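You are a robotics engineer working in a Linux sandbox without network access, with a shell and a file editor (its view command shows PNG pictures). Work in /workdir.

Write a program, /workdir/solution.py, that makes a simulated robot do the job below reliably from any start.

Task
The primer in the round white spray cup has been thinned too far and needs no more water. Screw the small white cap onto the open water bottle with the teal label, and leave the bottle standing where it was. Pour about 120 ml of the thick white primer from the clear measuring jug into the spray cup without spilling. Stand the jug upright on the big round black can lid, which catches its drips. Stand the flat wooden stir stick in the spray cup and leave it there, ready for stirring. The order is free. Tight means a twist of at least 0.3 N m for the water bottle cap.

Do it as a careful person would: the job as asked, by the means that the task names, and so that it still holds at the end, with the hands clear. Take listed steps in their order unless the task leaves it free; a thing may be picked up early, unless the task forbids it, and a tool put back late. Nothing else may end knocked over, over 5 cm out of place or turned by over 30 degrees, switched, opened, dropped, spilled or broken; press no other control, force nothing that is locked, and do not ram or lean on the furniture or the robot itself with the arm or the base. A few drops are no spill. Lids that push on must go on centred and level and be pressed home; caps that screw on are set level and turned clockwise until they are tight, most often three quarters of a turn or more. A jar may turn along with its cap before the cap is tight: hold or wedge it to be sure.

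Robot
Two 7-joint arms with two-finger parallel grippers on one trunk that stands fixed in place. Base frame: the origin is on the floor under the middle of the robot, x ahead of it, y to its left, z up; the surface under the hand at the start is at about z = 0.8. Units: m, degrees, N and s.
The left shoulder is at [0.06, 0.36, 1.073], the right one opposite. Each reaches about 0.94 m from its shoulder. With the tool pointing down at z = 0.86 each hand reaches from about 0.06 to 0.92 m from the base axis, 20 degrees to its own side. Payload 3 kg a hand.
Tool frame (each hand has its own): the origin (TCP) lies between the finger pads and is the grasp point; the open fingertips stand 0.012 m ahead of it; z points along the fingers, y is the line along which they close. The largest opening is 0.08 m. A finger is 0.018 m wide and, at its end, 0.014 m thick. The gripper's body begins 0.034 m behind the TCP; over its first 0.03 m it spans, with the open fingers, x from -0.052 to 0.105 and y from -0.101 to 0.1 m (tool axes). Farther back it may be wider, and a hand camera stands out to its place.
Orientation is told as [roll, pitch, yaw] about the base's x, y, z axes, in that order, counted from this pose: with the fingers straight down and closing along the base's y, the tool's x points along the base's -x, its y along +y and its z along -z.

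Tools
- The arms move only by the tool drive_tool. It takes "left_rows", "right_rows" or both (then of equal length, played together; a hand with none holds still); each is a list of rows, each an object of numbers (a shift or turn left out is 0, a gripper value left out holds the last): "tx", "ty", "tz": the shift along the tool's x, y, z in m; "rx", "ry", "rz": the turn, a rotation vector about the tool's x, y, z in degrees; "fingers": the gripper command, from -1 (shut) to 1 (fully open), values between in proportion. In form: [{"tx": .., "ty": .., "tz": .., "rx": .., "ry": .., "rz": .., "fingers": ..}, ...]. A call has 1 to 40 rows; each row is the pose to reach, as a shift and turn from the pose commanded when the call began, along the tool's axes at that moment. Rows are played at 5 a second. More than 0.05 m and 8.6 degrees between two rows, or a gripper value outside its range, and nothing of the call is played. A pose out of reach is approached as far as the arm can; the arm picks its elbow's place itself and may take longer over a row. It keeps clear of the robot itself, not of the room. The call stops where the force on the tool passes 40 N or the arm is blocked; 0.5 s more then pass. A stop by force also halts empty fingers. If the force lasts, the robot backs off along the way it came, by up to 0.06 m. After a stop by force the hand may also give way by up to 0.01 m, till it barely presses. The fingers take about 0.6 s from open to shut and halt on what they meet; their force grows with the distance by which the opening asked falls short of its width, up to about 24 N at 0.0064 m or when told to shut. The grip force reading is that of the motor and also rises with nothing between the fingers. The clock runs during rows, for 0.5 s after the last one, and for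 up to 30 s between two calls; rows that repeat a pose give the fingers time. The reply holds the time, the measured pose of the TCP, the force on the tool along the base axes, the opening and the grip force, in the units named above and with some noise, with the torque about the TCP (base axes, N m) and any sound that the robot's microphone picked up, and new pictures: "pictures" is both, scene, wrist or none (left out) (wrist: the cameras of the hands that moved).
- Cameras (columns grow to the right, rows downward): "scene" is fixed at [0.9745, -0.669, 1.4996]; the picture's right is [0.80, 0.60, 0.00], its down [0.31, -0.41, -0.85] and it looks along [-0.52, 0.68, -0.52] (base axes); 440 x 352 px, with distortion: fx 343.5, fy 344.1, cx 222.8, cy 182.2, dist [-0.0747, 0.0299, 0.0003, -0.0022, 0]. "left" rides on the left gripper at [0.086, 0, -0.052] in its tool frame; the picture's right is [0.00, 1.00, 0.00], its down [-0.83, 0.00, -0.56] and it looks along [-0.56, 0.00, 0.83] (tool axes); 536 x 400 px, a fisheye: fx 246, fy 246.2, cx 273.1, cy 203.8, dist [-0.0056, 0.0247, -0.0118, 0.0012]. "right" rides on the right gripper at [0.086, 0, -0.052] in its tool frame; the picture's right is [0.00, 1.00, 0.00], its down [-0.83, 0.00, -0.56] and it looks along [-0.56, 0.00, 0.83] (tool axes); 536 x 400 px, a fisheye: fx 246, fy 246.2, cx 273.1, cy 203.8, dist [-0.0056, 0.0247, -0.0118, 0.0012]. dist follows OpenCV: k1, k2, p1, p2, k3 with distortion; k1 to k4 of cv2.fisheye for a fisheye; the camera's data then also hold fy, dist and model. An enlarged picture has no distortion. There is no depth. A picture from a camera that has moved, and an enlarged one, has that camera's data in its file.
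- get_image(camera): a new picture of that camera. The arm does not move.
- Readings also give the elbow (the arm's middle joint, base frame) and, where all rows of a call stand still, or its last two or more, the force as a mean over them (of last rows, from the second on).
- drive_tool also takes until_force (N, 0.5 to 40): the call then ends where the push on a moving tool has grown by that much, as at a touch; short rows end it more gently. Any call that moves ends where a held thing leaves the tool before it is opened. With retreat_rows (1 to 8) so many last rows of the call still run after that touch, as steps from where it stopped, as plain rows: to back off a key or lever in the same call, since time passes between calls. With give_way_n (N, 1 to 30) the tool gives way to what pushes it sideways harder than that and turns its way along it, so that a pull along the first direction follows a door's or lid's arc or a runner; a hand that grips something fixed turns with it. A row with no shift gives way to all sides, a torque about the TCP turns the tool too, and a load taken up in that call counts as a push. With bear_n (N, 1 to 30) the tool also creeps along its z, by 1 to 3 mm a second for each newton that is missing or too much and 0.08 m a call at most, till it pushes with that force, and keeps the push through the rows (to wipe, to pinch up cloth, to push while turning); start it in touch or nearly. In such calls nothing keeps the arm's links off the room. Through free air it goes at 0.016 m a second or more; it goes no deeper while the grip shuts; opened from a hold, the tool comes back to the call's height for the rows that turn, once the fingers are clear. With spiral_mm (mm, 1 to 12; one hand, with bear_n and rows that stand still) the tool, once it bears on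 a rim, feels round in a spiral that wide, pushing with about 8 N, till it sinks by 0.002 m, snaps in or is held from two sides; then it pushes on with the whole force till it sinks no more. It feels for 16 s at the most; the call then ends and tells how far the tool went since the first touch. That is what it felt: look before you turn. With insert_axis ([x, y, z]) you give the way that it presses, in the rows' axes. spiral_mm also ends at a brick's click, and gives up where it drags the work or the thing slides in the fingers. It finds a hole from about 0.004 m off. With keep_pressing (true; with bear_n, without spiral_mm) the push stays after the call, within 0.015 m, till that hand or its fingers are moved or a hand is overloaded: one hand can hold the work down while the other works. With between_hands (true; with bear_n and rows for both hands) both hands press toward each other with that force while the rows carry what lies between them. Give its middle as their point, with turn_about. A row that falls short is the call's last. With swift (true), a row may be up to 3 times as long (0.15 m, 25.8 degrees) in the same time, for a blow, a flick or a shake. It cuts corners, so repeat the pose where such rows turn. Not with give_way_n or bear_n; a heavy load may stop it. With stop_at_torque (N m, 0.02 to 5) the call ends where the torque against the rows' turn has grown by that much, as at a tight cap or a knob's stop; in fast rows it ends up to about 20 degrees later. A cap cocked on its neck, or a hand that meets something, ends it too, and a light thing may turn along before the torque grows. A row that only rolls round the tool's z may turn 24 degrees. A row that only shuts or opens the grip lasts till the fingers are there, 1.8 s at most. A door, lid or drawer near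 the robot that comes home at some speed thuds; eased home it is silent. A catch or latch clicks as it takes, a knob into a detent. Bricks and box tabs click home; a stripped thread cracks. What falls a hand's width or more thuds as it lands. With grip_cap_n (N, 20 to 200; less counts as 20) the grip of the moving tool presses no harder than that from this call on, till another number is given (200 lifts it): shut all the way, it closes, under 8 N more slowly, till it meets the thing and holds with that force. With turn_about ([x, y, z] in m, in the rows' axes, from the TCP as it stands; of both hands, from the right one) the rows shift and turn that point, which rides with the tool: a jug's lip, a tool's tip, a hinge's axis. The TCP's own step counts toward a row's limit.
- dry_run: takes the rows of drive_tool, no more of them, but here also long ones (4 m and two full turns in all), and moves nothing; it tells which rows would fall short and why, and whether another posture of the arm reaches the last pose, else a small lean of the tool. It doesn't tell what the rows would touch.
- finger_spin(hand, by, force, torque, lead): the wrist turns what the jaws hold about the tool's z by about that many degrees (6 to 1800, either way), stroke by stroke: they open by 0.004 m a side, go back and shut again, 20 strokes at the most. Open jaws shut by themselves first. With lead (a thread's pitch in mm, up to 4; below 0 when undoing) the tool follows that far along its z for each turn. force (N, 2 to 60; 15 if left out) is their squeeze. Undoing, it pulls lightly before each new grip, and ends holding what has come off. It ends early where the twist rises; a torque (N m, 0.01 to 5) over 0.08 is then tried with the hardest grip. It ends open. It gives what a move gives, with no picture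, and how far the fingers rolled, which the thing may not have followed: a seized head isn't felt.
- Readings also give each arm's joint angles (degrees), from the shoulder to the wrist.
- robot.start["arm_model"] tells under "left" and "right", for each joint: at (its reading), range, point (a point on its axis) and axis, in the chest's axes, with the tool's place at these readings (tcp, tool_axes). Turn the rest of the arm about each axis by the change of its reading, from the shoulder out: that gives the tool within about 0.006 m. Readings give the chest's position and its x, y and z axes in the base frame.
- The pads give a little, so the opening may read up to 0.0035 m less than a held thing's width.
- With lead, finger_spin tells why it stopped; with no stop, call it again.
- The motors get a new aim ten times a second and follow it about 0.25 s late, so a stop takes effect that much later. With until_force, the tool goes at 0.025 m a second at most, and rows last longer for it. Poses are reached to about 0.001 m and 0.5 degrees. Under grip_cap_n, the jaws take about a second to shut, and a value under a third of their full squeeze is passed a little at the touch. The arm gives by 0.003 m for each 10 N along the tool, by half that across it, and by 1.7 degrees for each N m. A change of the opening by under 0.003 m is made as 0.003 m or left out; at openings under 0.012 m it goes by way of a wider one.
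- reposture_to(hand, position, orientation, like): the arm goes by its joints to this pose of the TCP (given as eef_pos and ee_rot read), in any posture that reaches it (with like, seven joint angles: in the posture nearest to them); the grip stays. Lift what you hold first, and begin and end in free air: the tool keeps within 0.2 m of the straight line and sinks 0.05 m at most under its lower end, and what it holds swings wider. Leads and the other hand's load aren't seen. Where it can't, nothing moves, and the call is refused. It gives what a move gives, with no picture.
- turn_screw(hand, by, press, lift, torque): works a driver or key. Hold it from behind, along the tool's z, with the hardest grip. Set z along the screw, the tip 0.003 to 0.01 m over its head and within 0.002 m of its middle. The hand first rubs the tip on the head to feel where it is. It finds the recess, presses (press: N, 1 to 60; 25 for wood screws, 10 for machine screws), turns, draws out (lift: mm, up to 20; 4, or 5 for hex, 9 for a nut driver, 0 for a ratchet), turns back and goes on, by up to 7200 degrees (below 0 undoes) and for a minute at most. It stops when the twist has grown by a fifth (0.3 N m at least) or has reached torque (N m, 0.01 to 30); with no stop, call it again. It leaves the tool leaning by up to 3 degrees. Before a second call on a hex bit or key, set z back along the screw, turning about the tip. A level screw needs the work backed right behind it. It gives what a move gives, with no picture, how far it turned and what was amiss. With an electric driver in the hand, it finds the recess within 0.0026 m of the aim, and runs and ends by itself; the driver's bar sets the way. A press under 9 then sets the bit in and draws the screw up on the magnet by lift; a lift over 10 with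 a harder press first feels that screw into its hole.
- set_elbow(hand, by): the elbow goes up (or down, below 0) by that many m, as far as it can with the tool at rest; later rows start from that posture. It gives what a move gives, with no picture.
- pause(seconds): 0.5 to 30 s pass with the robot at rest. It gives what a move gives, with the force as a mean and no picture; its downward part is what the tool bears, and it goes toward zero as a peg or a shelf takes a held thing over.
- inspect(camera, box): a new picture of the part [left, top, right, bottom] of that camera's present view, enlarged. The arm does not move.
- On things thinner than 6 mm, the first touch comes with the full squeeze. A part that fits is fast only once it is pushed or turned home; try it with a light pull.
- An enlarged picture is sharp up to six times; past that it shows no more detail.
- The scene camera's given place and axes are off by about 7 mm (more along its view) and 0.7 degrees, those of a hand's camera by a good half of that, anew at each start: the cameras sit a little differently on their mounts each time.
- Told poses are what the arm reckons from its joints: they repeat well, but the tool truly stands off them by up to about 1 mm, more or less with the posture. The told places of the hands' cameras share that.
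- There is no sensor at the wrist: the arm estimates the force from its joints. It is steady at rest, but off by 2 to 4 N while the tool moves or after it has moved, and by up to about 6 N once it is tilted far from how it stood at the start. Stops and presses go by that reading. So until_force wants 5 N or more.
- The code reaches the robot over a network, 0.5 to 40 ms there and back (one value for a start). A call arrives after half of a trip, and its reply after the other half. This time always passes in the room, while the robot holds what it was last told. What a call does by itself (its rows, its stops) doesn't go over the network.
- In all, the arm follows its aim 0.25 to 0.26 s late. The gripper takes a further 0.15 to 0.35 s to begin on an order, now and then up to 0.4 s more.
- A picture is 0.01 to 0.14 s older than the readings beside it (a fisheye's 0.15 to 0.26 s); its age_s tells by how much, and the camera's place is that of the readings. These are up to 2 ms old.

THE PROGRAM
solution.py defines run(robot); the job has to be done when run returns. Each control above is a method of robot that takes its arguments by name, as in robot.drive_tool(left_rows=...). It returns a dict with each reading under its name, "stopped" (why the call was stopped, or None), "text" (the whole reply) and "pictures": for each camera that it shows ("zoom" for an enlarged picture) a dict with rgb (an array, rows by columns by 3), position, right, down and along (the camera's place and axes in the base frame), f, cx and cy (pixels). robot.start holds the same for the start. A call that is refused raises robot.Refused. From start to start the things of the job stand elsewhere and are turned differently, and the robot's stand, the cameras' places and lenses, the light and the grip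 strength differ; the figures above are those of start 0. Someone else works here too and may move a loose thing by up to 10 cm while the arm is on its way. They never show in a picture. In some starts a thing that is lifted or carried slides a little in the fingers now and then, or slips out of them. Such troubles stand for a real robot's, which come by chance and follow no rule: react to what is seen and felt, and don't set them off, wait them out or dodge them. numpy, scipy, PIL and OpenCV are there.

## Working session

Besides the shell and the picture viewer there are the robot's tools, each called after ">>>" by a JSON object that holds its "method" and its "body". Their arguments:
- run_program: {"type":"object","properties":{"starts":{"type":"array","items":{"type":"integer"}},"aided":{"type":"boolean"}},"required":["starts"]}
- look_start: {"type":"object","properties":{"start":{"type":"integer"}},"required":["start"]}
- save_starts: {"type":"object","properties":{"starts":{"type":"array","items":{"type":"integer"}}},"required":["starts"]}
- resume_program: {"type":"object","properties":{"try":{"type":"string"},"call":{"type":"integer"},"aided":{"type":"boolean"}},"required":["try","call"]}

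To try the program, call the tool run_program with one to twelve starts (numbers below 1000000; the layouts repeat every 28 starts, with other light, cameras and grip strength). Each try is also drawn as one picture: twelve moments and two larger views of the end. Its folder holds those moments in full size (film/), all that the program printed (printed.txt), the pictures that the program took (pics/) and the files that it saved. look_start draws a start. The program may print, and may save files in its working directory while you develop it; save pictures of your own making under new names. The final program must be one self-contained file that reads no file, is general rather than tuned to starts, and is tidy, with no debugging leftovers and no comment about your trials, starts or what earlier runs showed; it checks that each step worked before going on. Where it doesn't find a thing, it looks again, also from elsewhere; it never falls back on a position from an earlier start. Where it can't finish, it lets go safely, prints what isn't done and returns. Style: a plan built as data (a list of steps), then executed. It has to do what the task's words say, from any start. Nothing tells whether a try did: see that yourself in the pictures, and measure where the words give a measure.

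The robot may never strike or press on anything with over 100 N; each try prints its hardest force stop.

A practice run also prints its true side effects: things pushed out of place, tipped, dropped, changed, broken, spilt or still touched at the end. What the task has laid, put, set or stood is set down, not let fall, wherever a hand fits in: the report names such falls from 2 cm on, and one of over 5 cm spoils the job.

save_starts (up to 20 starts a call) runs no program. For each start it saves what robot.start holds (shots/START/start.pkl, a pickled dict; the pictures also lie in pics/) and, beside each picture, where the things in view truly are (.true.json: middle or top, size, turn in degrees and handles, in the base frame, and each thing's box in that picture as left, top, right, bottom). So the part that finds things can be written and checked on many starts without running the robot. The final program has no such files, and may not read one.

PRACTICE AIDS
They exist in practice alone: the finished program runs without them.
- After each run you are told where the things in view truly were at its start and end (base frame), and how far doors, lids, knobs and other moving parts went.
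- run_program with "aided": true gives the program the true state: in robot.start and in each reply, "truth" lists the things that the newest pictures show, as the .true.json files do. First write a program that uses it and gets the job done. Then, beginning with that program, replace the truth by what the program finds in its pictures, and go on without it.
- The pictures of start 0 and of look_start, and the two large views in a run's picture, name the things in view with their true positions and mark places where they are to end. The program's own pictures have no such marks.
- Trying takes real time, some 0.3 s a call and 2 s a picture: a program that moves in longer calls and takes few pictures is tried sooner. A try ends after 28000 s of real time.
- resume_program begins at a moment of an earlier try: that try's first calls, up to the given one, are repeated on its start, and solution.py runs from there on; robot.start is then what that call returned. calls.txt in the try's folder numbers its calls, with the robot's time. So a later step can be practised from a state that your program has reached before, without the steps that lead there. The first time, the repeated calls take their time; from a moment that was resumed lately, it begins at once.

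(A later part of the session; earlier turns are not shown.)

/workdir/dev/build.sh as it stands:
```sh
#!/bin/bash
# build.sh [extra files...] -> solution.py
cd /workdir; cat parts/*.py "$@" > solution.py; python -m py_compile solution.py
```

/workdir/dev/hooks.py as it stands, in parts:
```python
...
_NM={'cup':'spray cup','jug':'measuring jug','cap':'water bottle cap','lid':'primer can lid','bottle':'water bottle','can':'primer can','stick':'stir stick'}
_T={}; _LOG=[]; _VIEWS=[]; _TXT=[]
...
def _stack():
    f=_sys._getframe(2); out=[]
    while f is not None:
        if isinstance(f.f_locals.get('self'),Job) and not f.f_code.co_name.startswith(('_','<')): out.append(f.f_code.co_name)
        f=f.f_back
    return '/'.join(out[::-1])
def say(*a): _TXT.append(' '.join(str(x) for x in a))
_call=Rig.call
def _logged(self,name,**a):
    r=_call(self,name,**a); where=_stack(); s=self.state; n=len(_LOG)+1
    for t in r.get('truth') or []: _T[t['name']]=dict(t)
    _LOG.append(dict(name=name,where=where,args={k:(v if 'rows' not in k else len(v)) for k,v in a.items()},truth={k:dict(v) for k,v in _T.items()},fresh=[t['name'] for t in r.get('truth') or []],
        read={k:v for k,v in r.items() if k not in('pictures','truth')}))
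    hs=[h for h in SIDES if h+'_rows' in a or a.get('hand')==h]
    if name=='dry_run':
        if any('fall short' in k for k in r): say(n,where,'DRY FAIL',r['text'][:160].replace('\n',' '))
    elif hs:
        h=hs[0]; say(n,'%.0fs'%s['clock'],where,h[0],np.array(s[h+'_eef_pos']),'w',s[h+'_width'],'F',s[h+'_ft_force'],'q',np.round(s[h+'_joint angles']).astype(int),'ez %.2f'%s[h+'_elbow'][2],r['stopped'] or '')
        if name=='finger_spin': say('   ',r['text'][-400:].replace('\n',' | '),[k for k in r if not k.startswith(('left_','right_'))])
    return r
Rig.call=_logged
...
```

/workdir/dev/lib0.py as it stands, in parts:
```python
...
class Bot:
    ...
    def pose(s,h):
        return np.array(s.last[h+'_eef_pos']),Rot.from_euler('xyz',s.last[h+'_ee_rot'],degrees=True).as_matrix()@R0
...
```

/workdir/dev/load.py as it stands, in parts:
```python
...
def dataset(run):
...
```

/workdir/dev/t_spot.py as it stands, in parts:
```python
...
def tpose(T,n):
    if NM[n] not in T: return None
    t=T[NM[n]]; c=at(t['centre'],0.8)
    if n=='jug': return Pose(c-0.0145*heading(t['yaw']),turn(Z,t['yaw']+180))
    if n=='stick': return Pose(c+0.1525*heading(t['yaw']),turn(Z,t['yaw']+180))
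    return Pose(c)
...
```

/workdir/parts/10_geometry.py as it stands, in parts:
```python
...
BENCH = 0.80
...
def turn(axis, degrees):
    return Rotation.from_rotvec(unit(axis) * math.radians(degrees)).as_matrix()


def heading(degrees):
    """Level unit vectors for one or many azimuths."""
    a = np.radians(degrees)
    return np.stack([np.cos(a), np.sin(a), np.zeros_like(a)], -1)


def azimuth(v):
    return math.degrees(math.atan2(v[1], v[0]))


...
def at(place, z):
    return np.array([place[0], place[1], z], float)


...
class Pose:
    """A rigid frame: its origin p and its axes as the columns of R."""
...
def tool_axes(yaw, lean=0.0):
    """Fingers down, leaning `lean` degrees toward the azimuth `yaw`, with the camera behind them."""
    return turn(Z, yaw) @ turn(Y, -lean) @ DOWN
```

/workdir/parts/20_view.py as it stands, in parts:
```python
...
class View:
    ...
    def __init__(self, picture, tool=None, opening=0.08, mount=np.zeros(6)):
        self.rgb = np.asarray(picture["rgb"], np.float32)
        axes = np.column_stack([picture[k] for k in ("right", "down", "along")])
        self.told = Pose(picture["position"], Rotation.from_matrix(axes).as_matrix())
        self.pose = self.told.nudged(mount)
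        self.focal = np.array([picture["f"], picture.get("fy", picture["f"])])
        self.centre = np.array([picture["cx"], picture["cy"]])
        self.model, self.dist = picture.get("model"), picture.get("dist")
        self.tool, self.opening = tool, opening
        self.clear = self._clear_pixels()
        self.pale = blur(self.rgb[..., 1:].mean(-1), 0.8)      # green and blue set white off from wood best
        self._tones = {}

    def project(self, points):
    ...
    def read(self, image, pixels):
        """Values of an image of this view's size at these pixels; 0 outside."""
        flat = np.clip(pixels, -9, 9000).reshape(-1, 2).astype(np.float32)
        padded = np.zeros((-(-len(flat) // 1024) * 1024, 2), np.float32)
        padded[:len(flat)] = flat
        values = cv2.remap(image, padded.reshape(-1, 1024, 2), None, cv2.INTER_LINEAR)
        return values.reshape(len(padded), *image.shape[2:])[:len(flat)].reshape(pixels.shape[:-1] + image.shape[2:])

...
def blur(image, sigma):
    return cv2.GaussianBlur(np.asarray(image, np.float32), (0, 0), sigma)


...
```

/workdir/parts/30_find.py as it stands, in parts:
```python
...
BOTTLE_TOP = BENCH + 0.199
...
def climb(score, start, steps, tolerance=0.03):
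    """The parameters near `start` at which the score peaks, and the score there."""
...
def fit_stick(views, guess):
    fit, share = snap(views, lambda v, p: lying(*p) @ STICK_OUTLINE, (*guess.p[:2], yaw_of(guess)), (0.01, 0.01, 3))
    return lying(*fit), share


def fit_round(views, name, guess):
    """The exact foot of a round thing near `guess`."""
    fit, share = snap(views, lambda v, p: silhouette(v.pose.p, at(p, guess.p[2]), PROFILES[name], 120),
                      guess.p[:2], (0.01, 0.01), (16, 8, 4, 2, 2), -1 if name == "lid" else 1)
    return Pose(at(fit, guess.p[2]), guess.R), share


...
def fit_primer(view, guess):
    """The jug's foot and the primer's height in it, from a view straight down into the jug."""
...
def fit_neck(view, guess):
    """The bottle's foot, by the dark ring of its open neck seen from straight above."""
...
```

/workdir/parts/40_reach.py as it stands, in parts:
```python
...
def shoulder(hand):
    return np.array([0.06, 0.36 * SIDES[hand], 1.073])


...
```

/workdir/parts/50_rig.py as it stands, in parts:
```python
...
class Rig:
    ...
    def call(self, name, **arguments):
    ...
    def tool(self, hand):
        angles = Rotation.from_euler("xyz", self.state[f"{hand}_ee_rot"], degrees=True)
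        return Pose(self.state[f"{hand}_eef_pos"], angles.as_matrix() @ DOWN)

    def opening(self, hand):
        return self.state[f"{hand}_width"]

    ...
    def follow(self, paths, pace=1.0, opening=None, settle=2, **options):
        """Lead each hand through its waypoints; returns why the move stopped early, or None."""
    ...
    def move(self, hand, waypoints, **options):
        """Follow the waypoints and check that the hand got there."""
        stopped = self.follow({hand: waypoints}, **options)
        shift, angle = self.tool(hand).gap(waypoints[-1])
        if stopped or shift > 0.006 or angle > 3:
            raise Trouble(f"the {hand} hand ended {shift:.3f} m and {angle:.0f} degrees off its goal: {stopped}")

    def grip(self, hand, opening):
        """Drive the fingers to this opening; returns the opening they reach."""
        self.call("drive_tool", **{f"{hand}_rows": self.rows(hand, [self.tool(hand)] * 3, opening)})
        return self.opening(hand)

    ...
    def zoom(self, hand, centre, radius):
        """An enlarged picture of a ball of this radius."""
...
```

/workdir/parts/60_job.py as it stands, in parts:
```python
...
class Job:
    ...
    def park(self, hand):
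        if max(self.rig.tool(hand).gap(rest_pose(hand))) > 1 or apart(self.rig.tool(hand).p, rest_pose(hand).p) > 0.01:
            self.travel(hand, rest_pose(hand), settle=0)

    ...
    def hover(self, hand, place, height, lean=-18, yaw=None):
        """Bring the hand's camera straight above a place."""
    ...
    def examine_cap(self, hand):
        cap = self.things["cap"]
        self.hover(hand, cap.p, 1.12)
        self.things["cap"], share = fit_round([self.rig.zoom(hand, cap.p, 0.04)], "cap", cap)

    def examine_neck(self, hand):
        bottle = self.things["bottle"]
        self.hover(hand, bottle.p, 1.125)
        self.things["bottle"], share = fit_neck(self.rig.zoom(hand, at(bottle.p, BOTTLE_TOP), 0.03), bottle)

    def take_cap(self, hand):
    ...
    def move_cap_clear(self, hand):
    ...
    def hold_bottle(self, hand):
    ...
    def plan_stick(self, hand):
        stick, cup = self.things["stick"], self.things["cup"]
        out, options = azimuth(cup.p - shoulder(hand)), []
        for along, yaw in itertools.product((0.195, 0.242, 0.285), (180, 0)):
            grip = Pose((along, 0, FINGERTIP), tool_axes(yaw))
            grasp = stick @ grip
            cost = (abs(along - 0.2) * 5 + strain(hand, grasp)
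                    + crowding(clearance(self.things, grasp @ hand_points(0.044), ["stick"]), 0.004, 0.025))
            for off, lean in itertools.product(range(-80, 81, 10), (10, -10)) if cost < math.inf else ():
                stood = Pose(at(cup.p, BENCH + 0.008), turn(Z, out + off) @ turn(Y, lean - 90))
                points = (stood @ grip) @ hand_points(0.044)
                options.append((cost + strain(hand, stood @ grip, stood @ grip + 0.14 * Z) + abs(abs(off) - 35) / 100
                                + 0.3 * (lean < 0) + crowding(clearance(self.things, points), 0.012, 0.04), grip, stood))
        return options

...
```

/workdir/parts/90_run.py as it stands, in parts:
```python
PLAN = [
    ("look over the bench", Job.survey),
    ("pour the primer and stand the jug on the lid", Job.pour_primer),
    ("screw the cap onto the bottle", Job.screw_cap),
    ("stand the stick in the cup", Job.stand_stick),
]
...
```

View /workdir/runs/010_start5/film.png

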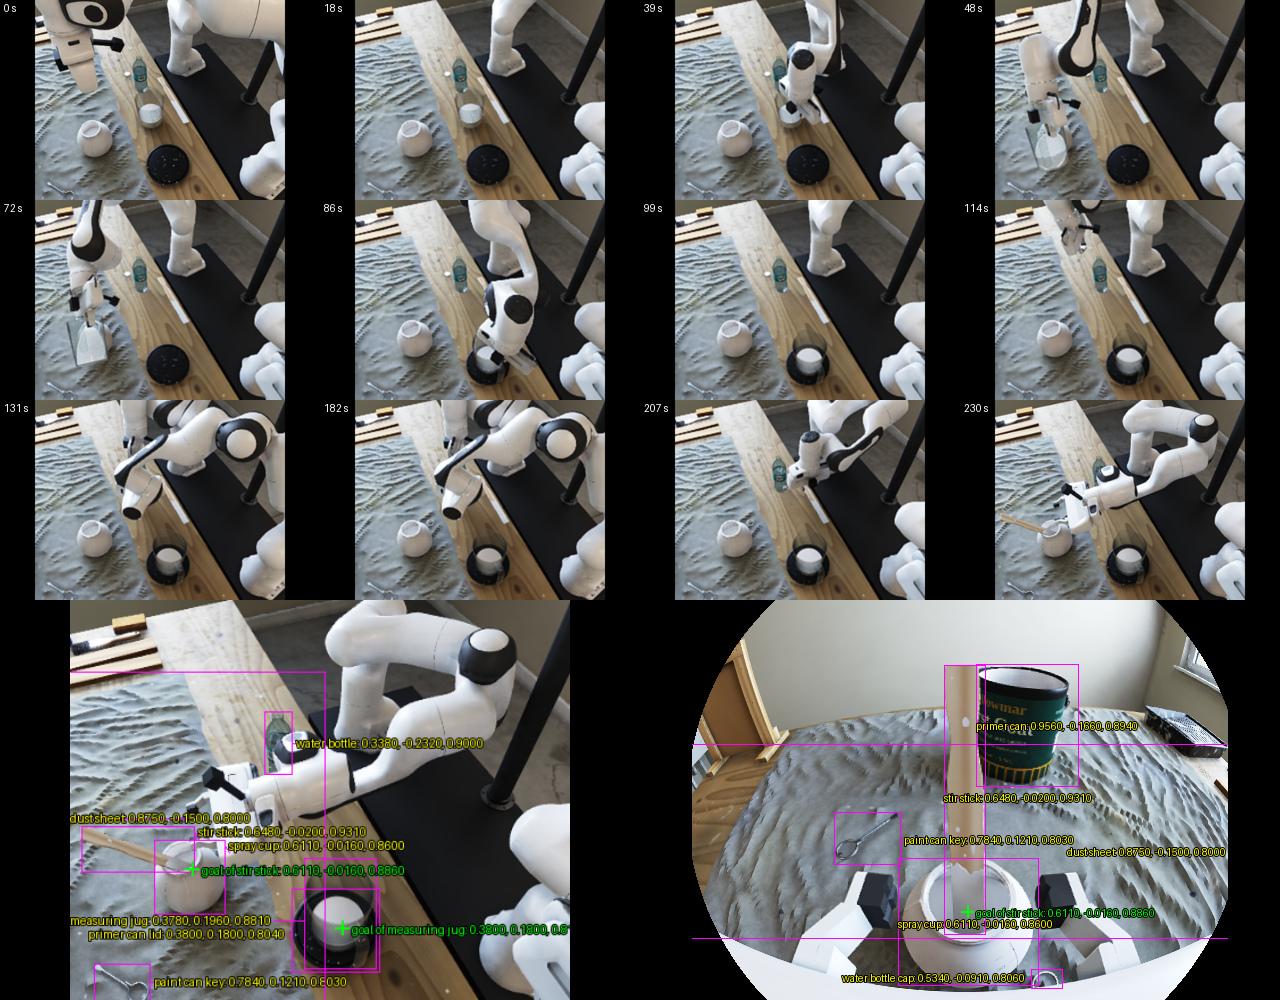

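```bash
cd /workdir; cat > dev/logs.py <<'E'
import pickle,sys,numpy as np
def load(run): return pickle.load(open(run+'/log.pkl','rb'))
if __name__=='__main__':
    L=load(sys.argv[1])['log']; last={}
    for i,c in enumerate(L):
        o=[]
        for k,t in c['truth'].items():
            if len(sys.argv)>2 and not any(a in k for a in sys.argv[2:]): continue
            key=(t['centre'],t['yaw'],t['tilt'])
            if last.get(k)!=key: o.append('%s %s y%s t%s'%(k[-9:],*key))
            last[k]=key
        if o: print(i+1,c['where'][-22:],*o)
E
python dev/logs.py runs/010_start5 bottle stick; python - <<'E'
import pickle
L=pickle.load(open('/workdir/runs/010_start5/log.pkl','rb'))['log']
c=L[47]; print({k:v for k,v in c['read'].items() if not k.startswith(('left_','right_','text'))}); print(c['read']['text'][-700:]); print(c['read']['text'][:300]); print([len(c['fresh']) for c in L])
E
head -5 runs/010_start5/calls.txt
```

```text
1 survey er bottle [0.336, -0.233, 0.899] y45.0 t0 tir stick [0.225, -0.115, 0.802] y90.0 t0 ottle cap [0.37, -0.35, 0.805] y-90.0 t0
37 screw_cap/take_cap ottle cap [0.371, -0.348, 0.805] y-90.0 t0
38 mine_neck/hover/travel ottle cap [0.391, -0.263, 1.042] y-91.0 t18
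43 screw_cap/hold_bottle er bottle [0.337, -0.234, 0.9] y45.0 t1
44 mine_neck/hover/travel er bottle [0.337, -0.234, 0.9] y45.0 t0 ottle cap [0.392, -0.263, 1.042] y-90.0 t18
46 screw_cap ottle cap [0.338, -0.233, 1.014] y-89.0 t0
47 screw_cap ottle cap [0.338, -0.233, 1.004] y-89.0 t0
48 screw_cap er bottle [0.338, -0.233, 0.9] y50.0 t0 ottle cap [0.534, -0.091, 0.806] y-51.0 t180
51 screw_cap er bottle [0.339, -0.231, 0.9] y47.0 t1
52 screw_cap er bottle [0.338, -0.233, 0.9] y44.0 t0
53 screw_cap/park/travel er bottle [0.338, -0.233, 0.9] y42.0 t1
54 screw_cap/park/travel er bottle [0.336, -0.234, 0.9] y48.0 t1
55 k/g/examine_cup/travel er bottle [0.337, -0.234, 0.9] y49.0 t0
56 nd_stick/g/examine_cup er bottle [0.336, -0.233, 0.9] y49.0 t1
57 ine_stick/hover/travel er bottle [0.337, -0.234, 0.9] y48.0 t0
58 _stick/g/examine_stick er bottle [0.336, -0.234, 0.9] y48.0 t1
59 _stick/first_reachable er bottle [0.337, -0.236, 0.9] y48.0 t1
60 stand_stick/travel er bottle [0.338, -0.234, 0.9] y31.0 t0
61 stand_stick er bottle [0.338, -0.233, 0.9] y27.0 t1
62 stand_stick er bottle [0.337, -0.233, 0.9] y27.0 t1
63 stand_stick/travel er bottle [0.336, -0.235, 0.9] y11.0 t1 tir stick [0.639, -0.018, 1.098] y171.0 t80
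64 stand_stick er bottle [0.338, -0.236, 0.9] y9.0 t1 tir stick [0.637, -0.018, 0.972] y171.0 t80
65 stand_stick er bottle [0.337, -0.233, 0.9] y0.0 t1 tir stick [0.638, -0.017, 0.955] y170.0 t80
66 stand_stick er bottle [0.338, -0.234, 0.9] y4.0 t1 tir stick [0.648, -0.02, 0.931] y175.0 t54
67 stand_stick er bottle [0.337, -0.231, 0.9] y-5.0 t1
{'stopped': None, 'clock': 181.8, 'chest position': [-0.0, -0.0, 1.073], 'chest axes': [[1.0, 0.0, 0.0], [0.0, 1.0, 0.0], [0.0, 0.0, 1.0]], 'heard': 'thud', 'fingers rolled': 540.0, 'strokes': 5}
8, 0.9]
left_mean force: [-2.28, 2.72, 0.81]
left_ft_torque: [-0.11, -0.35, 0.52]
left_width: 0.0562
left_grasp_force: 6.7
left_joint angles: [82.8, 35.3, -33.9, 117.7, 115.8, 77.8, -142.7]
left_elbow: [0.1352, 0.129, 1.2909]
right_eef_pos: [0.3364, -0.2323, 1.0087]
right_ee_rot: [0.2, 0.0, -29.8]
right_ft_force: [-0.1, -1.4, -0.6]
right_mean force: [0.15, -1.49, -0.53]
right_ft_torque: [0.15, -0.06, -0.07]
right_width: 0.0458
right_grasp_force: 0.1
right_joint angles: [2.5, -44.6, 23.7, 165.3, 19.5, 58.1, 39.1]
right_elbow: [-0.1091, -0.334, 1.351]
chest position: [-0.0, -0.0, 1.073]
chest axes: [[1.0, 0.0, 0.0], [0.0, 1.0, 0.0], [0.0, 0.0, 1.0]]
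heard: thud
fingers rolled: 540.0
strokes: 5
clock: 181.8
left_eef_pos: [0.3397, -0.2276, 0.9053]
left_ee_rot: [0.0, -76.1, -115.0]
left_ft_force: [-1.9, 2.8, 0.9]
left_mean force: [-2.28, 2.72, 0.81]
left_ft_torque: [-0.11, -0.35, 0.52]
left_width: 0.0562
left_grasp_force: 6.7
left_joint angles: [82.8, 35.3, -33.9, 117.7, 115.8, 77.8, -142.7]
[6, 7, 6, 7, 6, 8, 8, 7, 7, 7, 7, 7, 7, 7, 8, 8, 8, 8, 8, 8, 8, 8, 6, 6, 6, 6, 7, 7, 6, 7, 7, 7, 7, 7, 7, 7, 7, 7, 7, 7, 6, 6, 6, 6, 6, 6, 6, 6, 6, 6, 6, 6, 7, 6, 9, 9, 7, 7, 7, 7, 7, 7, 10, 10, 10, 10, 10]
1 2.6 s drive_tool
2 4.7 s drive_tool
3 8.1 s drive_tool
4 11.5 s drive_tool
5 17.7 s drive_tool
```

```bash
cd /workdir; cat > dev/t_a.py <<'E'
exec(open('/workdir/dev/t_spot.py').read().split("if __name__")[0])
for i in range(6):
    V,T=dataset(f'runs/008_start{i}'); o=[]
    for tag,n in (('jug','jug'),('bottle','bottle'),('stick','stick')):
        a,b=V[tag],V[tag+'_z']; k=b.focal[0]/a.focal[0]
        v,u=np.mgrid[40:496:3,40:496:3]; rays=np.stack([(u-b.centre[0])/b.focal[0],(v-b.centre[1])/b.focal[1],np.ones(u.shape)],-1)
        P=b.pose@(rays*0.3); pa=a.project(P); B=blur(b.rgb.mean(-1),k*1.0)[v,u]; A=blur(a.rgb.mean(-1),1.0)
        def sc(d): return np.corrcoef(ndimage.map_coordinates(A,[pa[...,1]+d[1],pa[...,0]+d[0]],order=3).ravel(),B.ravel())[0,1]*100
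        d,s=climb(sc,(0,0),(0.3,0.3),0.02); o.append('%s k%.1f d=%s'%(tag,k,np.round(d,2)))
    print(i,*o)
E
python dev/t_a.py
```

```text
0 jug k2.2 d=[-0.45 -0.39] bottle k4.3 d=[-0.47 -0.6 ] stick k2.0 d=[-0.42 -0.48]
1 jug k2.2 d=[-0.36 -0.33] bottle k4.3 d=[-0.57 -0.64] stick k2.0 d=[-0.44 -0.34]
2 jug k2.2 d=[-0.47 -0.43] bottle k4.3 d=[-0.48 -0.58] stick k2.0 d=[-0.3 -0.5]
3 jug k2.2 d=[-0.48 -0.52] bottle k4.3 d=[-0.57 -0.63] stick k2.0 d=[-0.31 -0.49]
4 jug k2.2 d=[-0.32 -0.49] bottle k4.3 d=[-0.54 -0.56] stick k2.0 d=[-0.33 -0.53]
5 jug k2.2 d=[-0.22 -0.69] bottle k4.3 d=[-0.56 -0.63] stick k2.0 d=[-0.49 -0.57]
```

```bash
cd /workdir; sed -i 's|self.centre = np.array(\[picture\["cx"\], picture\["cy"\]\])|self.centre = np.array([picture["cx"], picture["cy"]]) - 0.5      # counted from the first pixel'"'"'s middle|' parts/20_view.py; grep -n "self.centre =" parts/20_view.py; rm runs/008_start*/mount.pkl; cat > dev/t_a.py <<'E'
exec(open('/workdir/dev/t_spot.py').read().split("if __name__")[0])
E=[]
for i in range(12):
    V,T=dataset(f'runs/008_start{i}'); e=[]
    t=tpose(T,'bottle'); b,q=fit_neck(V['bottle_z'],t); e+=list((b.p-t.p)[:2])
    t=tpose(T,'jug'); f,h,q2=fit_primer(V['jug_z'],t); e+=list((f-t.p)[:2])
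    t=tpose(T,'cap'); c,q3=fit_round([V['stick']],'cap',t); e+=list((c.p-t.p)[:2])
    t=tpose(T,'stick'); c,q4=fit_stick([V['stick_z']],t); e+=list((c@(0.1525*X)-t@(0.1525*X))[:2])
    E.append(e); print(i,np.round(np.array(e)*1000,1),round(q,2),round(h,4),np.round(pickle.load(open(f'runs/008_start{i}/mount.pkl','rb'))['right']*1000,1))
print(np.mean(E,0)*1000,np.std(E,0)*1000)
E
python dev/t_a.py
```

```text
13:        self.centre = np.array([picture["cx"], picture["cy"]]) - 0.5      # counted from the first pixel's middle
0 [ 0.7 -0.7 -0.7 -0.   3.4 -9.1  0.1 -0.3] 1.0 0.0539 [-4.4  0.2  3.3  5.6  1.3 -5.2]
1 [-0.7  0.7  0.2 -0.9  0.   0.  -0.  -0.3] 0.99 0.0439 [-2.  -2.4  2.4  4.9 -2.3 -3.7]
2 [ 1.   1.  -0.4  1.4  0.   0.   1.   2.3] 1.0 0.0492 [-0.   1.   2.9 -5.7 -1.7  0.7]
3 [ 0.8  0.1  1.2  1.   0.8 -0.8  0.5 -1. ] 1.0 0.0464 [-0.9 -0.8 -1.2  4.2 -0.1  2.5]
4 [-0.2 -0.1  0.3  0.9  0.9 -1.4  0.6 -1.3] 1.0 0.0493 [ 1.6 -0.7  1.1  5.2 -4.7 -0. ]
5 [-0.1  1.6  0.  -1.6  0.   0.   0.2  0.6] 1.0 0.047 [-0.   1.1  4.7 -5.2 -0.3 -6.4]
6 [-0.   0.1 -0.3  0.9  3.8 -8.   0.7  0.7] 1.0 0.0443 [-1.6 -3.1 -5.9 -3.9  1.9 -5.7]
7 [ 0.8 -0.8 -0.3  0.1  1.7 -1.8  1.4  0.9] 1.0 0.0455 [-0.8 -1.4 -0.5 -3.3 -4.3 -2.9]
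8 [-0.7  0.4 -0.3 -0.5 -0.3 -0.1 -0.1 -0.3] 0.98 0.0541 [ 2.1 -4.8 -5.8  0.8  3.  -6.2]
9 [ 0.4  0.4 -1.   1.3  0.   0.  -0.1  0.9] 1.0 0.0422 [  0.8   4.  -11.2   7.3  -5.2   4.1]
10 [-0.3 -0.4  0.6  0.4  0.   0.   0.   0.9] 0.98 0.0475 [-3.8  1.   5.5  0.1  4.5  0.3]
11 [-1.5  0.1  0.4  0.6  2.7 -6.5 -1.  -0.3] 1.0 0.0451 [ 1.1 -4.4  6.  -5.1 -7.2 -0. ]
[ 0.022   0.2063 -0.0363  0.2919  1.0782 -2.3049  0.2835  0.2361] [0.7241 0.6547 0.5719 0.887  1.4055 3.2998 0.5876 0.9507]
```

```bash
cd /workdir; python - <<'E'
s=open('dev/hooks.py').read()
s=s.replace("    r=_call(self,name,**a); where","    t0=_time.time(); r=_call(self,name,**a); dt=_time.time()-t0; where")
s=s.replace("say(n,'%.0fs'%s['clock'],","say(n,'%.0fs(%.0f)'%(s['clock'],dt),").replace("r['stopped'] or '')","(r['stopped'] or '')[:90],r.get('heard',''))")
s=s.replace("say('   ',r['text'][-400:].replace('\\n',' | '),[k for k in r if not k.startswith(('left_','right_'))])","say('   ',{k:v for k,v in r.items() if not k.startswith(('left_','right_','chest','text','truth','pictures'))},r['left_grasp_force'])")
s=s.replace("if isinstance(f.f_locals.get('self'),Job) and not f.f_code.co_name.startswith(('_','<'))","if isinstance(f.f_locals.get('self'),Job) and len(f.f_code.co_name)>1 and not f.f_code.co_name.startswith(('_','<'))")
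s+='''
def tt(*names):
    return ' '.join('%s %s y%s t%s'%(n,_T[_NM[n]]['centre'],_T[_NM[n]]['yaw'],_T[_NM[n]]['tilt']) for n in names if _NM[n] in _T)
'''
open('dev/hooks.py','w').write(s)
s=open('parts/60_job.py').read()
s=s.replace('''            for off, lean in itertools.product(range(-80, 81, 10), (10, -10)) if cost < math.inf else ():
                stood = Pose(at(cup.p, BENCH + 0.008), turn(Z, out + off) @ turn(Y, lean - 90))''','''            for off, lean in itertools.product(range(-80, 81, 10), (5, -5)) if cost < math.inf else ():
                tip = at(cup.p, BENCH + 0.008) + 0.003 * lean * heading(out + off)
                stood = Pose(tip, turn(Z, out + off) @ turn(Y, lean - 90))''')
open('parts/60_job.py','w').write(s)
E
cat > dev/x1.py <<'E'
def screw_cap(self):
    rig, hand, holder = self.rig, "right", "left"
    self.examine_neck(hand)
    self.examine_cap(hand)
    if self.take_cap(hand):
        self.move_cap_clear(hand); self.examine_cap(hand); self.take_cap(hand)
    rig.zoom(hand,rig.tool(hand).p,0.03)
    self.examine_neck(hand)
    before = self.hold_bottle(holder)
    say('   held',rig.opening(holder),rig.state['left_grasp_force'],tt('bottle'))
    for w in (0.052,0.048):
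        rig.grip(holder,w); say('   held',rig.opening(holder),rig.state['left_grasp_force'],tt('bottle'))
    bottle=self.things['bottle']; mid=azimuth(bottle.p-shoulder(hand))+45; P=[]
    for yaw in (mid+90,mid-90):
        self.hover(hand,bottle.p,1.125,-18,yaw); b,q=fit_neck(rig.zoom(hand,at(bottle.p,BOTTLE_TOP),0.03),bottle); P.append(b.p); say('   neck',b.p,q,tt('bottle'))
    neck=at(np.mean(P,0),BOTTLE_TOP); R=tool_axes(mid-90)
    rig.move(hand,[Pose(neck+0.04*Z,R),Pose(neck+0.019*Z,R)],pace=0.4); rig.zoom(hand,neck+0.005*Z,0.03)
    res=[]
    for d in [(0,0),(1,0),(2,0),(-1,0),(-2,0),(0,1),(0,2),(0,-1),(0,-2)]:
        o=at(d,0)*0.001
        rig.follow({hand:[Pose(neck+0.017*Z+o,R)]},pace=0.3,settle=0)
        rig.follow({hand:[Pose(neck+0.002*Z+o,R)]},pace=0.04,until_force=5); res.append((round(rig.tool(hand).p[2],4),d))
        rig.follow({hand:[Pose(neck+0.017*Z+o,R)]},pace=0.3,settle=0)
    print(res)
    o=at(min(res,key=lambda r:round(r[0]/0.002)+0.01*np.hypot(*r[1]))[1],0)*0.001
    rig.follow({hand:[Pose(neck+0.017*Z+o,R)]},pace=0.3,settle=0)
    rig.follow({hand:[Pose(neck+0.002*Z+o,R)]},pace=0.04,until_force=5); say('   set',tt('bottle','cap'))
    for k in range(2):
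        r=rig.call('drive_tool',right_rows=[dict(rz=-7.5*(i+1)) for i in range(12)] if k==9 else [dict(rz=0.0)]*2,bear_n=5)
        break
    r=rig.call("finger_spin", hand=hand, by=540, force=24, torque=0.42, lead=3); say('   spun',tt('bottle','cap'))
    print({k:v for k,v in r.items() if not k.startswith(('left_','right_','chest','text','truth','pictures'))},tt('bottle','cap'))
    rig.move(hand, [rig.tool(hand) + 0.05 * Z], pace=0.4, settle=0)
    for w in (0.056,0.06,0.064,0.08):
        rig.grip(holder,w); say('   rel',rig.opening(holder),tt('bottle'))
    rig.move(holder, [before], pace=0.3, settle=0); say('   rel',tt('bottle'))
    self.park(holder); say('   rel',tt('bottle'))
    self.park(hand); say('   rel',tt('bottle'))
def endstick(self):
    self.rig.call('pause',seconds=3); print(tt('stick','cup'))
PLAN[1:]=[('cap',screw_cap),PLAN[3],('e',endstick)]
E
dev/build.sh dev/hooks.py dev/x1.py
```

```text
(no output)
```

>>> {"method": "run_program", "body": {"starts": [0,1,2,9,14,21], "aided": true}}

```text
start 0: the program ran to its end; ended at 37 s after 12 calls; force stops 0; side effects: water bottle is still touched; picture: runs/011_start0/film.png
truly, at the start (base frame, m): water bottle middle [0.386, -0.261, 0.899], turned -81.0 degrees; measuring jug middle [0.475, 0.018, 0.872], turned 87.0 degrees; spray cup middle [0.852, 0.028, 0.86], turned 4.0 degrees; primer can lid middle [0.48, 0.28, 0.804], turned -90.0 degrees; stir stick middle [0.338, 0.05, 0.802], turned -97.0 degrees; water bottle cap middle [0.47, -0.25, 0.805], turned -90.0 degrees
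truly, at the end (base frame, m): water bottle middle [0.386, -0.261, 0.9], turned -81.0 degrees; measuring jug middle [0.475, 0.018, 0.872], turned 87.0 degrees; spray cup middle [0.852, 0.028, 0.86], turned 4.0 degrees; primer can lid middle [0.48, 0.28, 0.804], turned -90.0 degrees; stir stick middle [0.338, 0.05, 0.802], turned -97.0 degrees; water bottle cap middle [0.47, -0.25, 0.805], turned -90.0 degrees
not done: cap (the right hand ended 0.028 m and 0 degrees off its goal: stopped in row 2 (right hand): the arm was blocked; the commanded pose is now the measured one)
calls 12 pics 10 clock 37.5 real 72

start 1: the program ran to its end; ended at 150 s after 67 calls; force stops 1, the hardest at 40 N; side effects: none; picture: runs/011_start1/film.png
truly, at the start (base frame, m): water bottle middle [0.454, -0.36, 0.899], turned -35.0 degrees; measuring jug middle [0.494, -0.013, 0.872], turned -89.0 degrees; spray cup middle [0.673, -0.162, 0.86], turned 170.0 degrees; primer can lid middle [0.48, 0.28, 0.804], turned -90.0 degrees; stir stick middle [0.344, -0.098, 0.802], turned 108.0 degrees; water bottle cap middle [0.47, -0.25, 0.805], turned -90.0 degrees
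truly, at the end (base frame, m): water bottle middle [0.456, -0.36, 0.899], turned -35.0 degrees; measuring jug middle [0.494, -0.013, 0.872], turned -89.0 degrees; spray cup middle [0.673, -0.162, 0.86], turned 170.0 degrees; primer can lid middle [0.48, 0.28, 0.804], turned -90.0 degrees; stir stick middle [0.344, -0.098, 0.802], turned 108.0 degrees; water bottle cap middle [0.456, -0.36, 0.997], turned -102.0 degrees
[(np.float64(1.0185), (0, 0)), (np.float64(1.0183), (1, 0)), (np.float64(1.0187), (2, 0)), (np.float64(1.0177), (-1, 0)), (np.float64(1.0135), (-2, 0)), (np.float64(1.0144), (0, 1)), (np.float64(1.0143), (0, 2)), (np.float64(1.0144), (0, -1)), (np.float64(1.0143), (0, -2))]
{'stopped': 'the twist at the wrist rose to the torque asked for', 'clock': 140.4, 'fingers rolled': 274.0, 'strokes': 6} bottle [0.456, -0.359, 0.9] y-35.0 t1 cap [0.455, -0.358, 0.997] y-102.0 t1
not done: cap (the left hand ended 0.879 m and 82 degrees off its goal: stopped in row 7 (right hand): the force on the tool passed its limit at 40 N (the readings are from after the stop) (hand on the other arm); the commanded pose is now the measured one)
calls 67 pics 15 clock 150.3 real 408

start 2: the program ran to its end; ended at 56 s after 31 calls; force stops 0; side effects: water bottle/cap is still touched; picture: runs/011_start2/film.png
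truly, at the start (base frame, m): water bottle middle [0.395, -0.177, 0.899], turned 12.0 degrees; measuring jug middle [0.39, 0.029, 0.872], turned -86.0 degrees; spray cup middle [0.858, -0.129, 0.86], turned -121.0 degrees; primer can lid middle [0.38, 0.28, 0.804], turned -90.0 degrees; stir stick middle [0.27, -0.05, 0.802], turned -90.0 degrees
truly, at the end (base frame, m): water bottle middle [0.395, -0.177, 0.899], turned 12.0 degrees; measuring jug middle [0.39, 0.029, 0.872], turned -86.0 degrees; spray cup middle [0.858, -0.129, 0.86], turned -121.0 degrees; primer can lid middle [0.38, 0.28, 0.804], turned -90.0 degrees; stir stick middle [0.27, -0.05, 0.802], turned -90.0 degrees; water bottle cap middle [0.439, -0.132, 1.042], turned -84.0 degrees
not done: cap (the left hand finds no way to hold the bottle)
calls 31 pics 13 clock 55.9 real 122

start 9: the program ran to its end; ended at 143 s after 67 calls; force stops 1, the hardest at 41 N; side effects: none; picture: runs/011_start9/film.png
truly, at the start (base frame, m): water bottle middle [0.387, -0.363, 0.899], turned -91.0 degrees; measuring jug middle [0.41, 0.065, 0.872], turned -90.0 degrees; spray cup middle [0.729, 0.004, 0.86], turned -80.0 degrees; primer can lid middle [0.38, 0.28, 0.804], turned -90.0 degrees; stir stick middle [0.254, -0.071, 0.802], turned -86.0 degrees; water bottle cap middle [0.37, -0.25, 0.805], turned -90.0 degrees
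truly, at the end (base frame, m): water bottle middle [0.389, -0.362, 0.899], turned -90.0 degrees; measuring jug middle [0.41, 0.065, 0.872], turned -90.0 degrees; spray cup middle [0.729, 0.004, 0.86], turned -80.0 degrees; primer can lid middle [0.38, 0.28, 0.804], turned -90.0 degrees; stir stick middle [0.254, -0.071, 0.802], turned -86.0 degrees; water bottle cap middle [0.389, -0.362, 0.997], turned 3.0 degrees
[(np.float64(1.0064), (0, 0)), (np.float64(1.0067), (1, 0)), (np.float64(1.0066), (2, 0)), (np.float64(1.0118), (-1, 0)), (np.float64(1.0115), (-2, 0)), (np.float64(1.0115), (0, 1)), (np.float64(1.0117), (0, 2)), (np.float64(1.0115), (0, -1)), (np.float64(1.0118), (0, -2))]
{'stopped': 'the twist at the wrist rose to the torque asked for', 'clock': 132.8, 'fingers rolled': 237.0, 'strokes': 4} bottle [0.388, -0.362, 0.9] y-90.0 t0 cap [0.388, -0.362, 0.997] y3.0 t0
not done: cap (the left hand ended 0.833 m and 120 degrees off its goal: stopped in row 8 (left hand): the force on the tool passed its limit at 41 N (the readings are from after the stop) (hand on the other arm); the commanded pose is now the measured one)
calls 67 pics 15 clock 142.5 real 416

start 14: the program ran to its end; ended at 197 s after 79 calls; force stops 0; side effects: stir stick is still touched; picture: runs/011_start14/film.png
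truly, at the start (base frame, m): water bottle middle [0.484, -0.353, 0.899], turned 176.0 degrees; measuring jug middle [0.483, 0.04, 0.872], turned 81.0 degrees; spray cup middle [0.871, -0.028, 0.86], turned -115.0 degrees; primer can lid middle [0.48, 0.28, 0.804], turned -90.0 degrees; stir stick middle [0.361, -0.105, 0.802], turned 99.0 degrees
truly, at the end (base frame, m): water bottle middle [0.483, -0.356, 0.899], turned 166.0 degrees; measuring jug middle [0.483, 0.04, 0.872], turned 81.0 degrees; spray cup middle [0.871, -0.028, 0.86], turned -115.0 degrees; primer can lid middle [0.48, 0.28, 0.804], turned -90.0 degrees; stir stick middle [0.903, -0.032, 1.071], turned 154.0 degrees; dust sheet middle [0.975, -0.05, 0.8], its own corners [[0.575, 0.57, 0.8], [0.575, -0.67, 0.8], [1.375, -0.67, 0.8], [1.375, 0.57, 0.8]], 100% lying open; primer can bail middle [1.159, 0.133, 0.917], turned to 127.0 degrees (shut 127.0, open 0.0); paint can key middle [0.884, 0.221, 0.803], turned -51.0 degrees; primer can middle [1.178, 0.184, 0.894], turned 132.0 degrees
truly, parts that move: primer can bail turns from 127 (shut) to 0 (open) degrees: 127 at the start, 127 to 127 on the way, 127 at the end
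[(np.float64(1.0078), (0, 0)), (np.float64(1.0128), (1, 0)), (np.float64(1.0129), (2, 0)), (np.float64(1.0077), (-1, 0)), (np.float64(1.0127), (-2, 0)), (np.float64(1.0076), (0, 1)), (np.float64(1.0128), (0, 2)), (np.float64(1.0129), (0, -1)), (np.float64(1.0127), (0, -2))]
{'stopped': 'the twist at the wrist rose to the torque asked for', 'clock': 154.3, 'fingers rolled': 360.0, 'strokes': 6} bottle [0.483, -0.356, 0.9] y166.0 t0 cap [0.483, -0.357, 0.997] y-113.0 t0
not done: stand the stick in the cup (the right hand ended 0.099 m and 0 degrees off its goal: stopped in row 4 (right hand): the force on the tool changed by as much as was asked; the commanded pose now lies on the row's line, as far along as the tool got)
calls 79 pics 17 clock 196.8 real 492

start 21: the program ran to its end; ended at 201 s after 81 calls; force stops 0; side effects: none; picture: runs/011_start21/film.png
truly, at the start (base frame, m): water bottle middle [0.619, -0.373, 0.899], turned 57.0 degrees; measuring jug middle [0.574, 0.032, 0.872], turned -92.0 degrees; spray cup middle [0.859, 0.008, 0.86], turned -149.0 degrees; primer can lid middle [0.58, 0.28, 0.804], turned -90.0 degrees; stir stick middle [0.447, -0.19, 0.802], turned 86.0 degrees; water bottle cap middle [0.57, -0.25, 0.805], turned -90.0 degrees
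truly, at the end (base frame, m): water bottle middle [0.621, -0.373, 0.899], turned 56.0 degrees; measuring jug middle [0.574, 0.032, 0.872], turned -92.0 degrees; spray cup middle [0.859, 0.01, 0.86], turned -150.0 degrees; primer can lid middle [0.58, 0.28, 0.804], turned -90.0 degrees; stir stick middle [0.891, 0.006, 0.957], turned 174.0 degrees; paint can key middle [0.984, 0.221, 0.803], turned -51.0 degrees; dust sheet middle [1.075, -0.05, 0.8], its own corners [[0.675, 0.57, 0.8], [0.675, -0.67, 0.8], [1.475, -0.67, 0.8], [1.475, 0.57, 0.8]], 100% lying open; water bottle cap middle [0.621, -0.373, 0.997], turned -29.0 degrees
[(np.float64(1.0117), (0, 0)), (np.float64(1.0066), (1, 0)), (np.float64(1.0122), (2, 0)), (np.float64(1.0071), (-1, 0)), (np.float64(1.0121), (-2, 0)), (np.float64(1.012), (0, 1)), (np.float64(1.0119), (0, 2)), (np.float64(1.007), (0, -1)), (np.float64(1.0072), (0, -2))]
{'stopped': 'the twist at the wrist rose to the torque asked for', 'clock': 143.0, 'fingers rolled': 258.0, 'strokes': 4} bottle [0.622, -0.373, 0.9] y56.0 t0 cap [0.622, -0.373, 0.997] y-29.0 t0
stick [0.891, 0.006, 0.957] y174.0 t85 cup [0.859, 0.01, 0.86] y-150.0 t0
calls 81 pics 17 clock 200.6 real 711
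```

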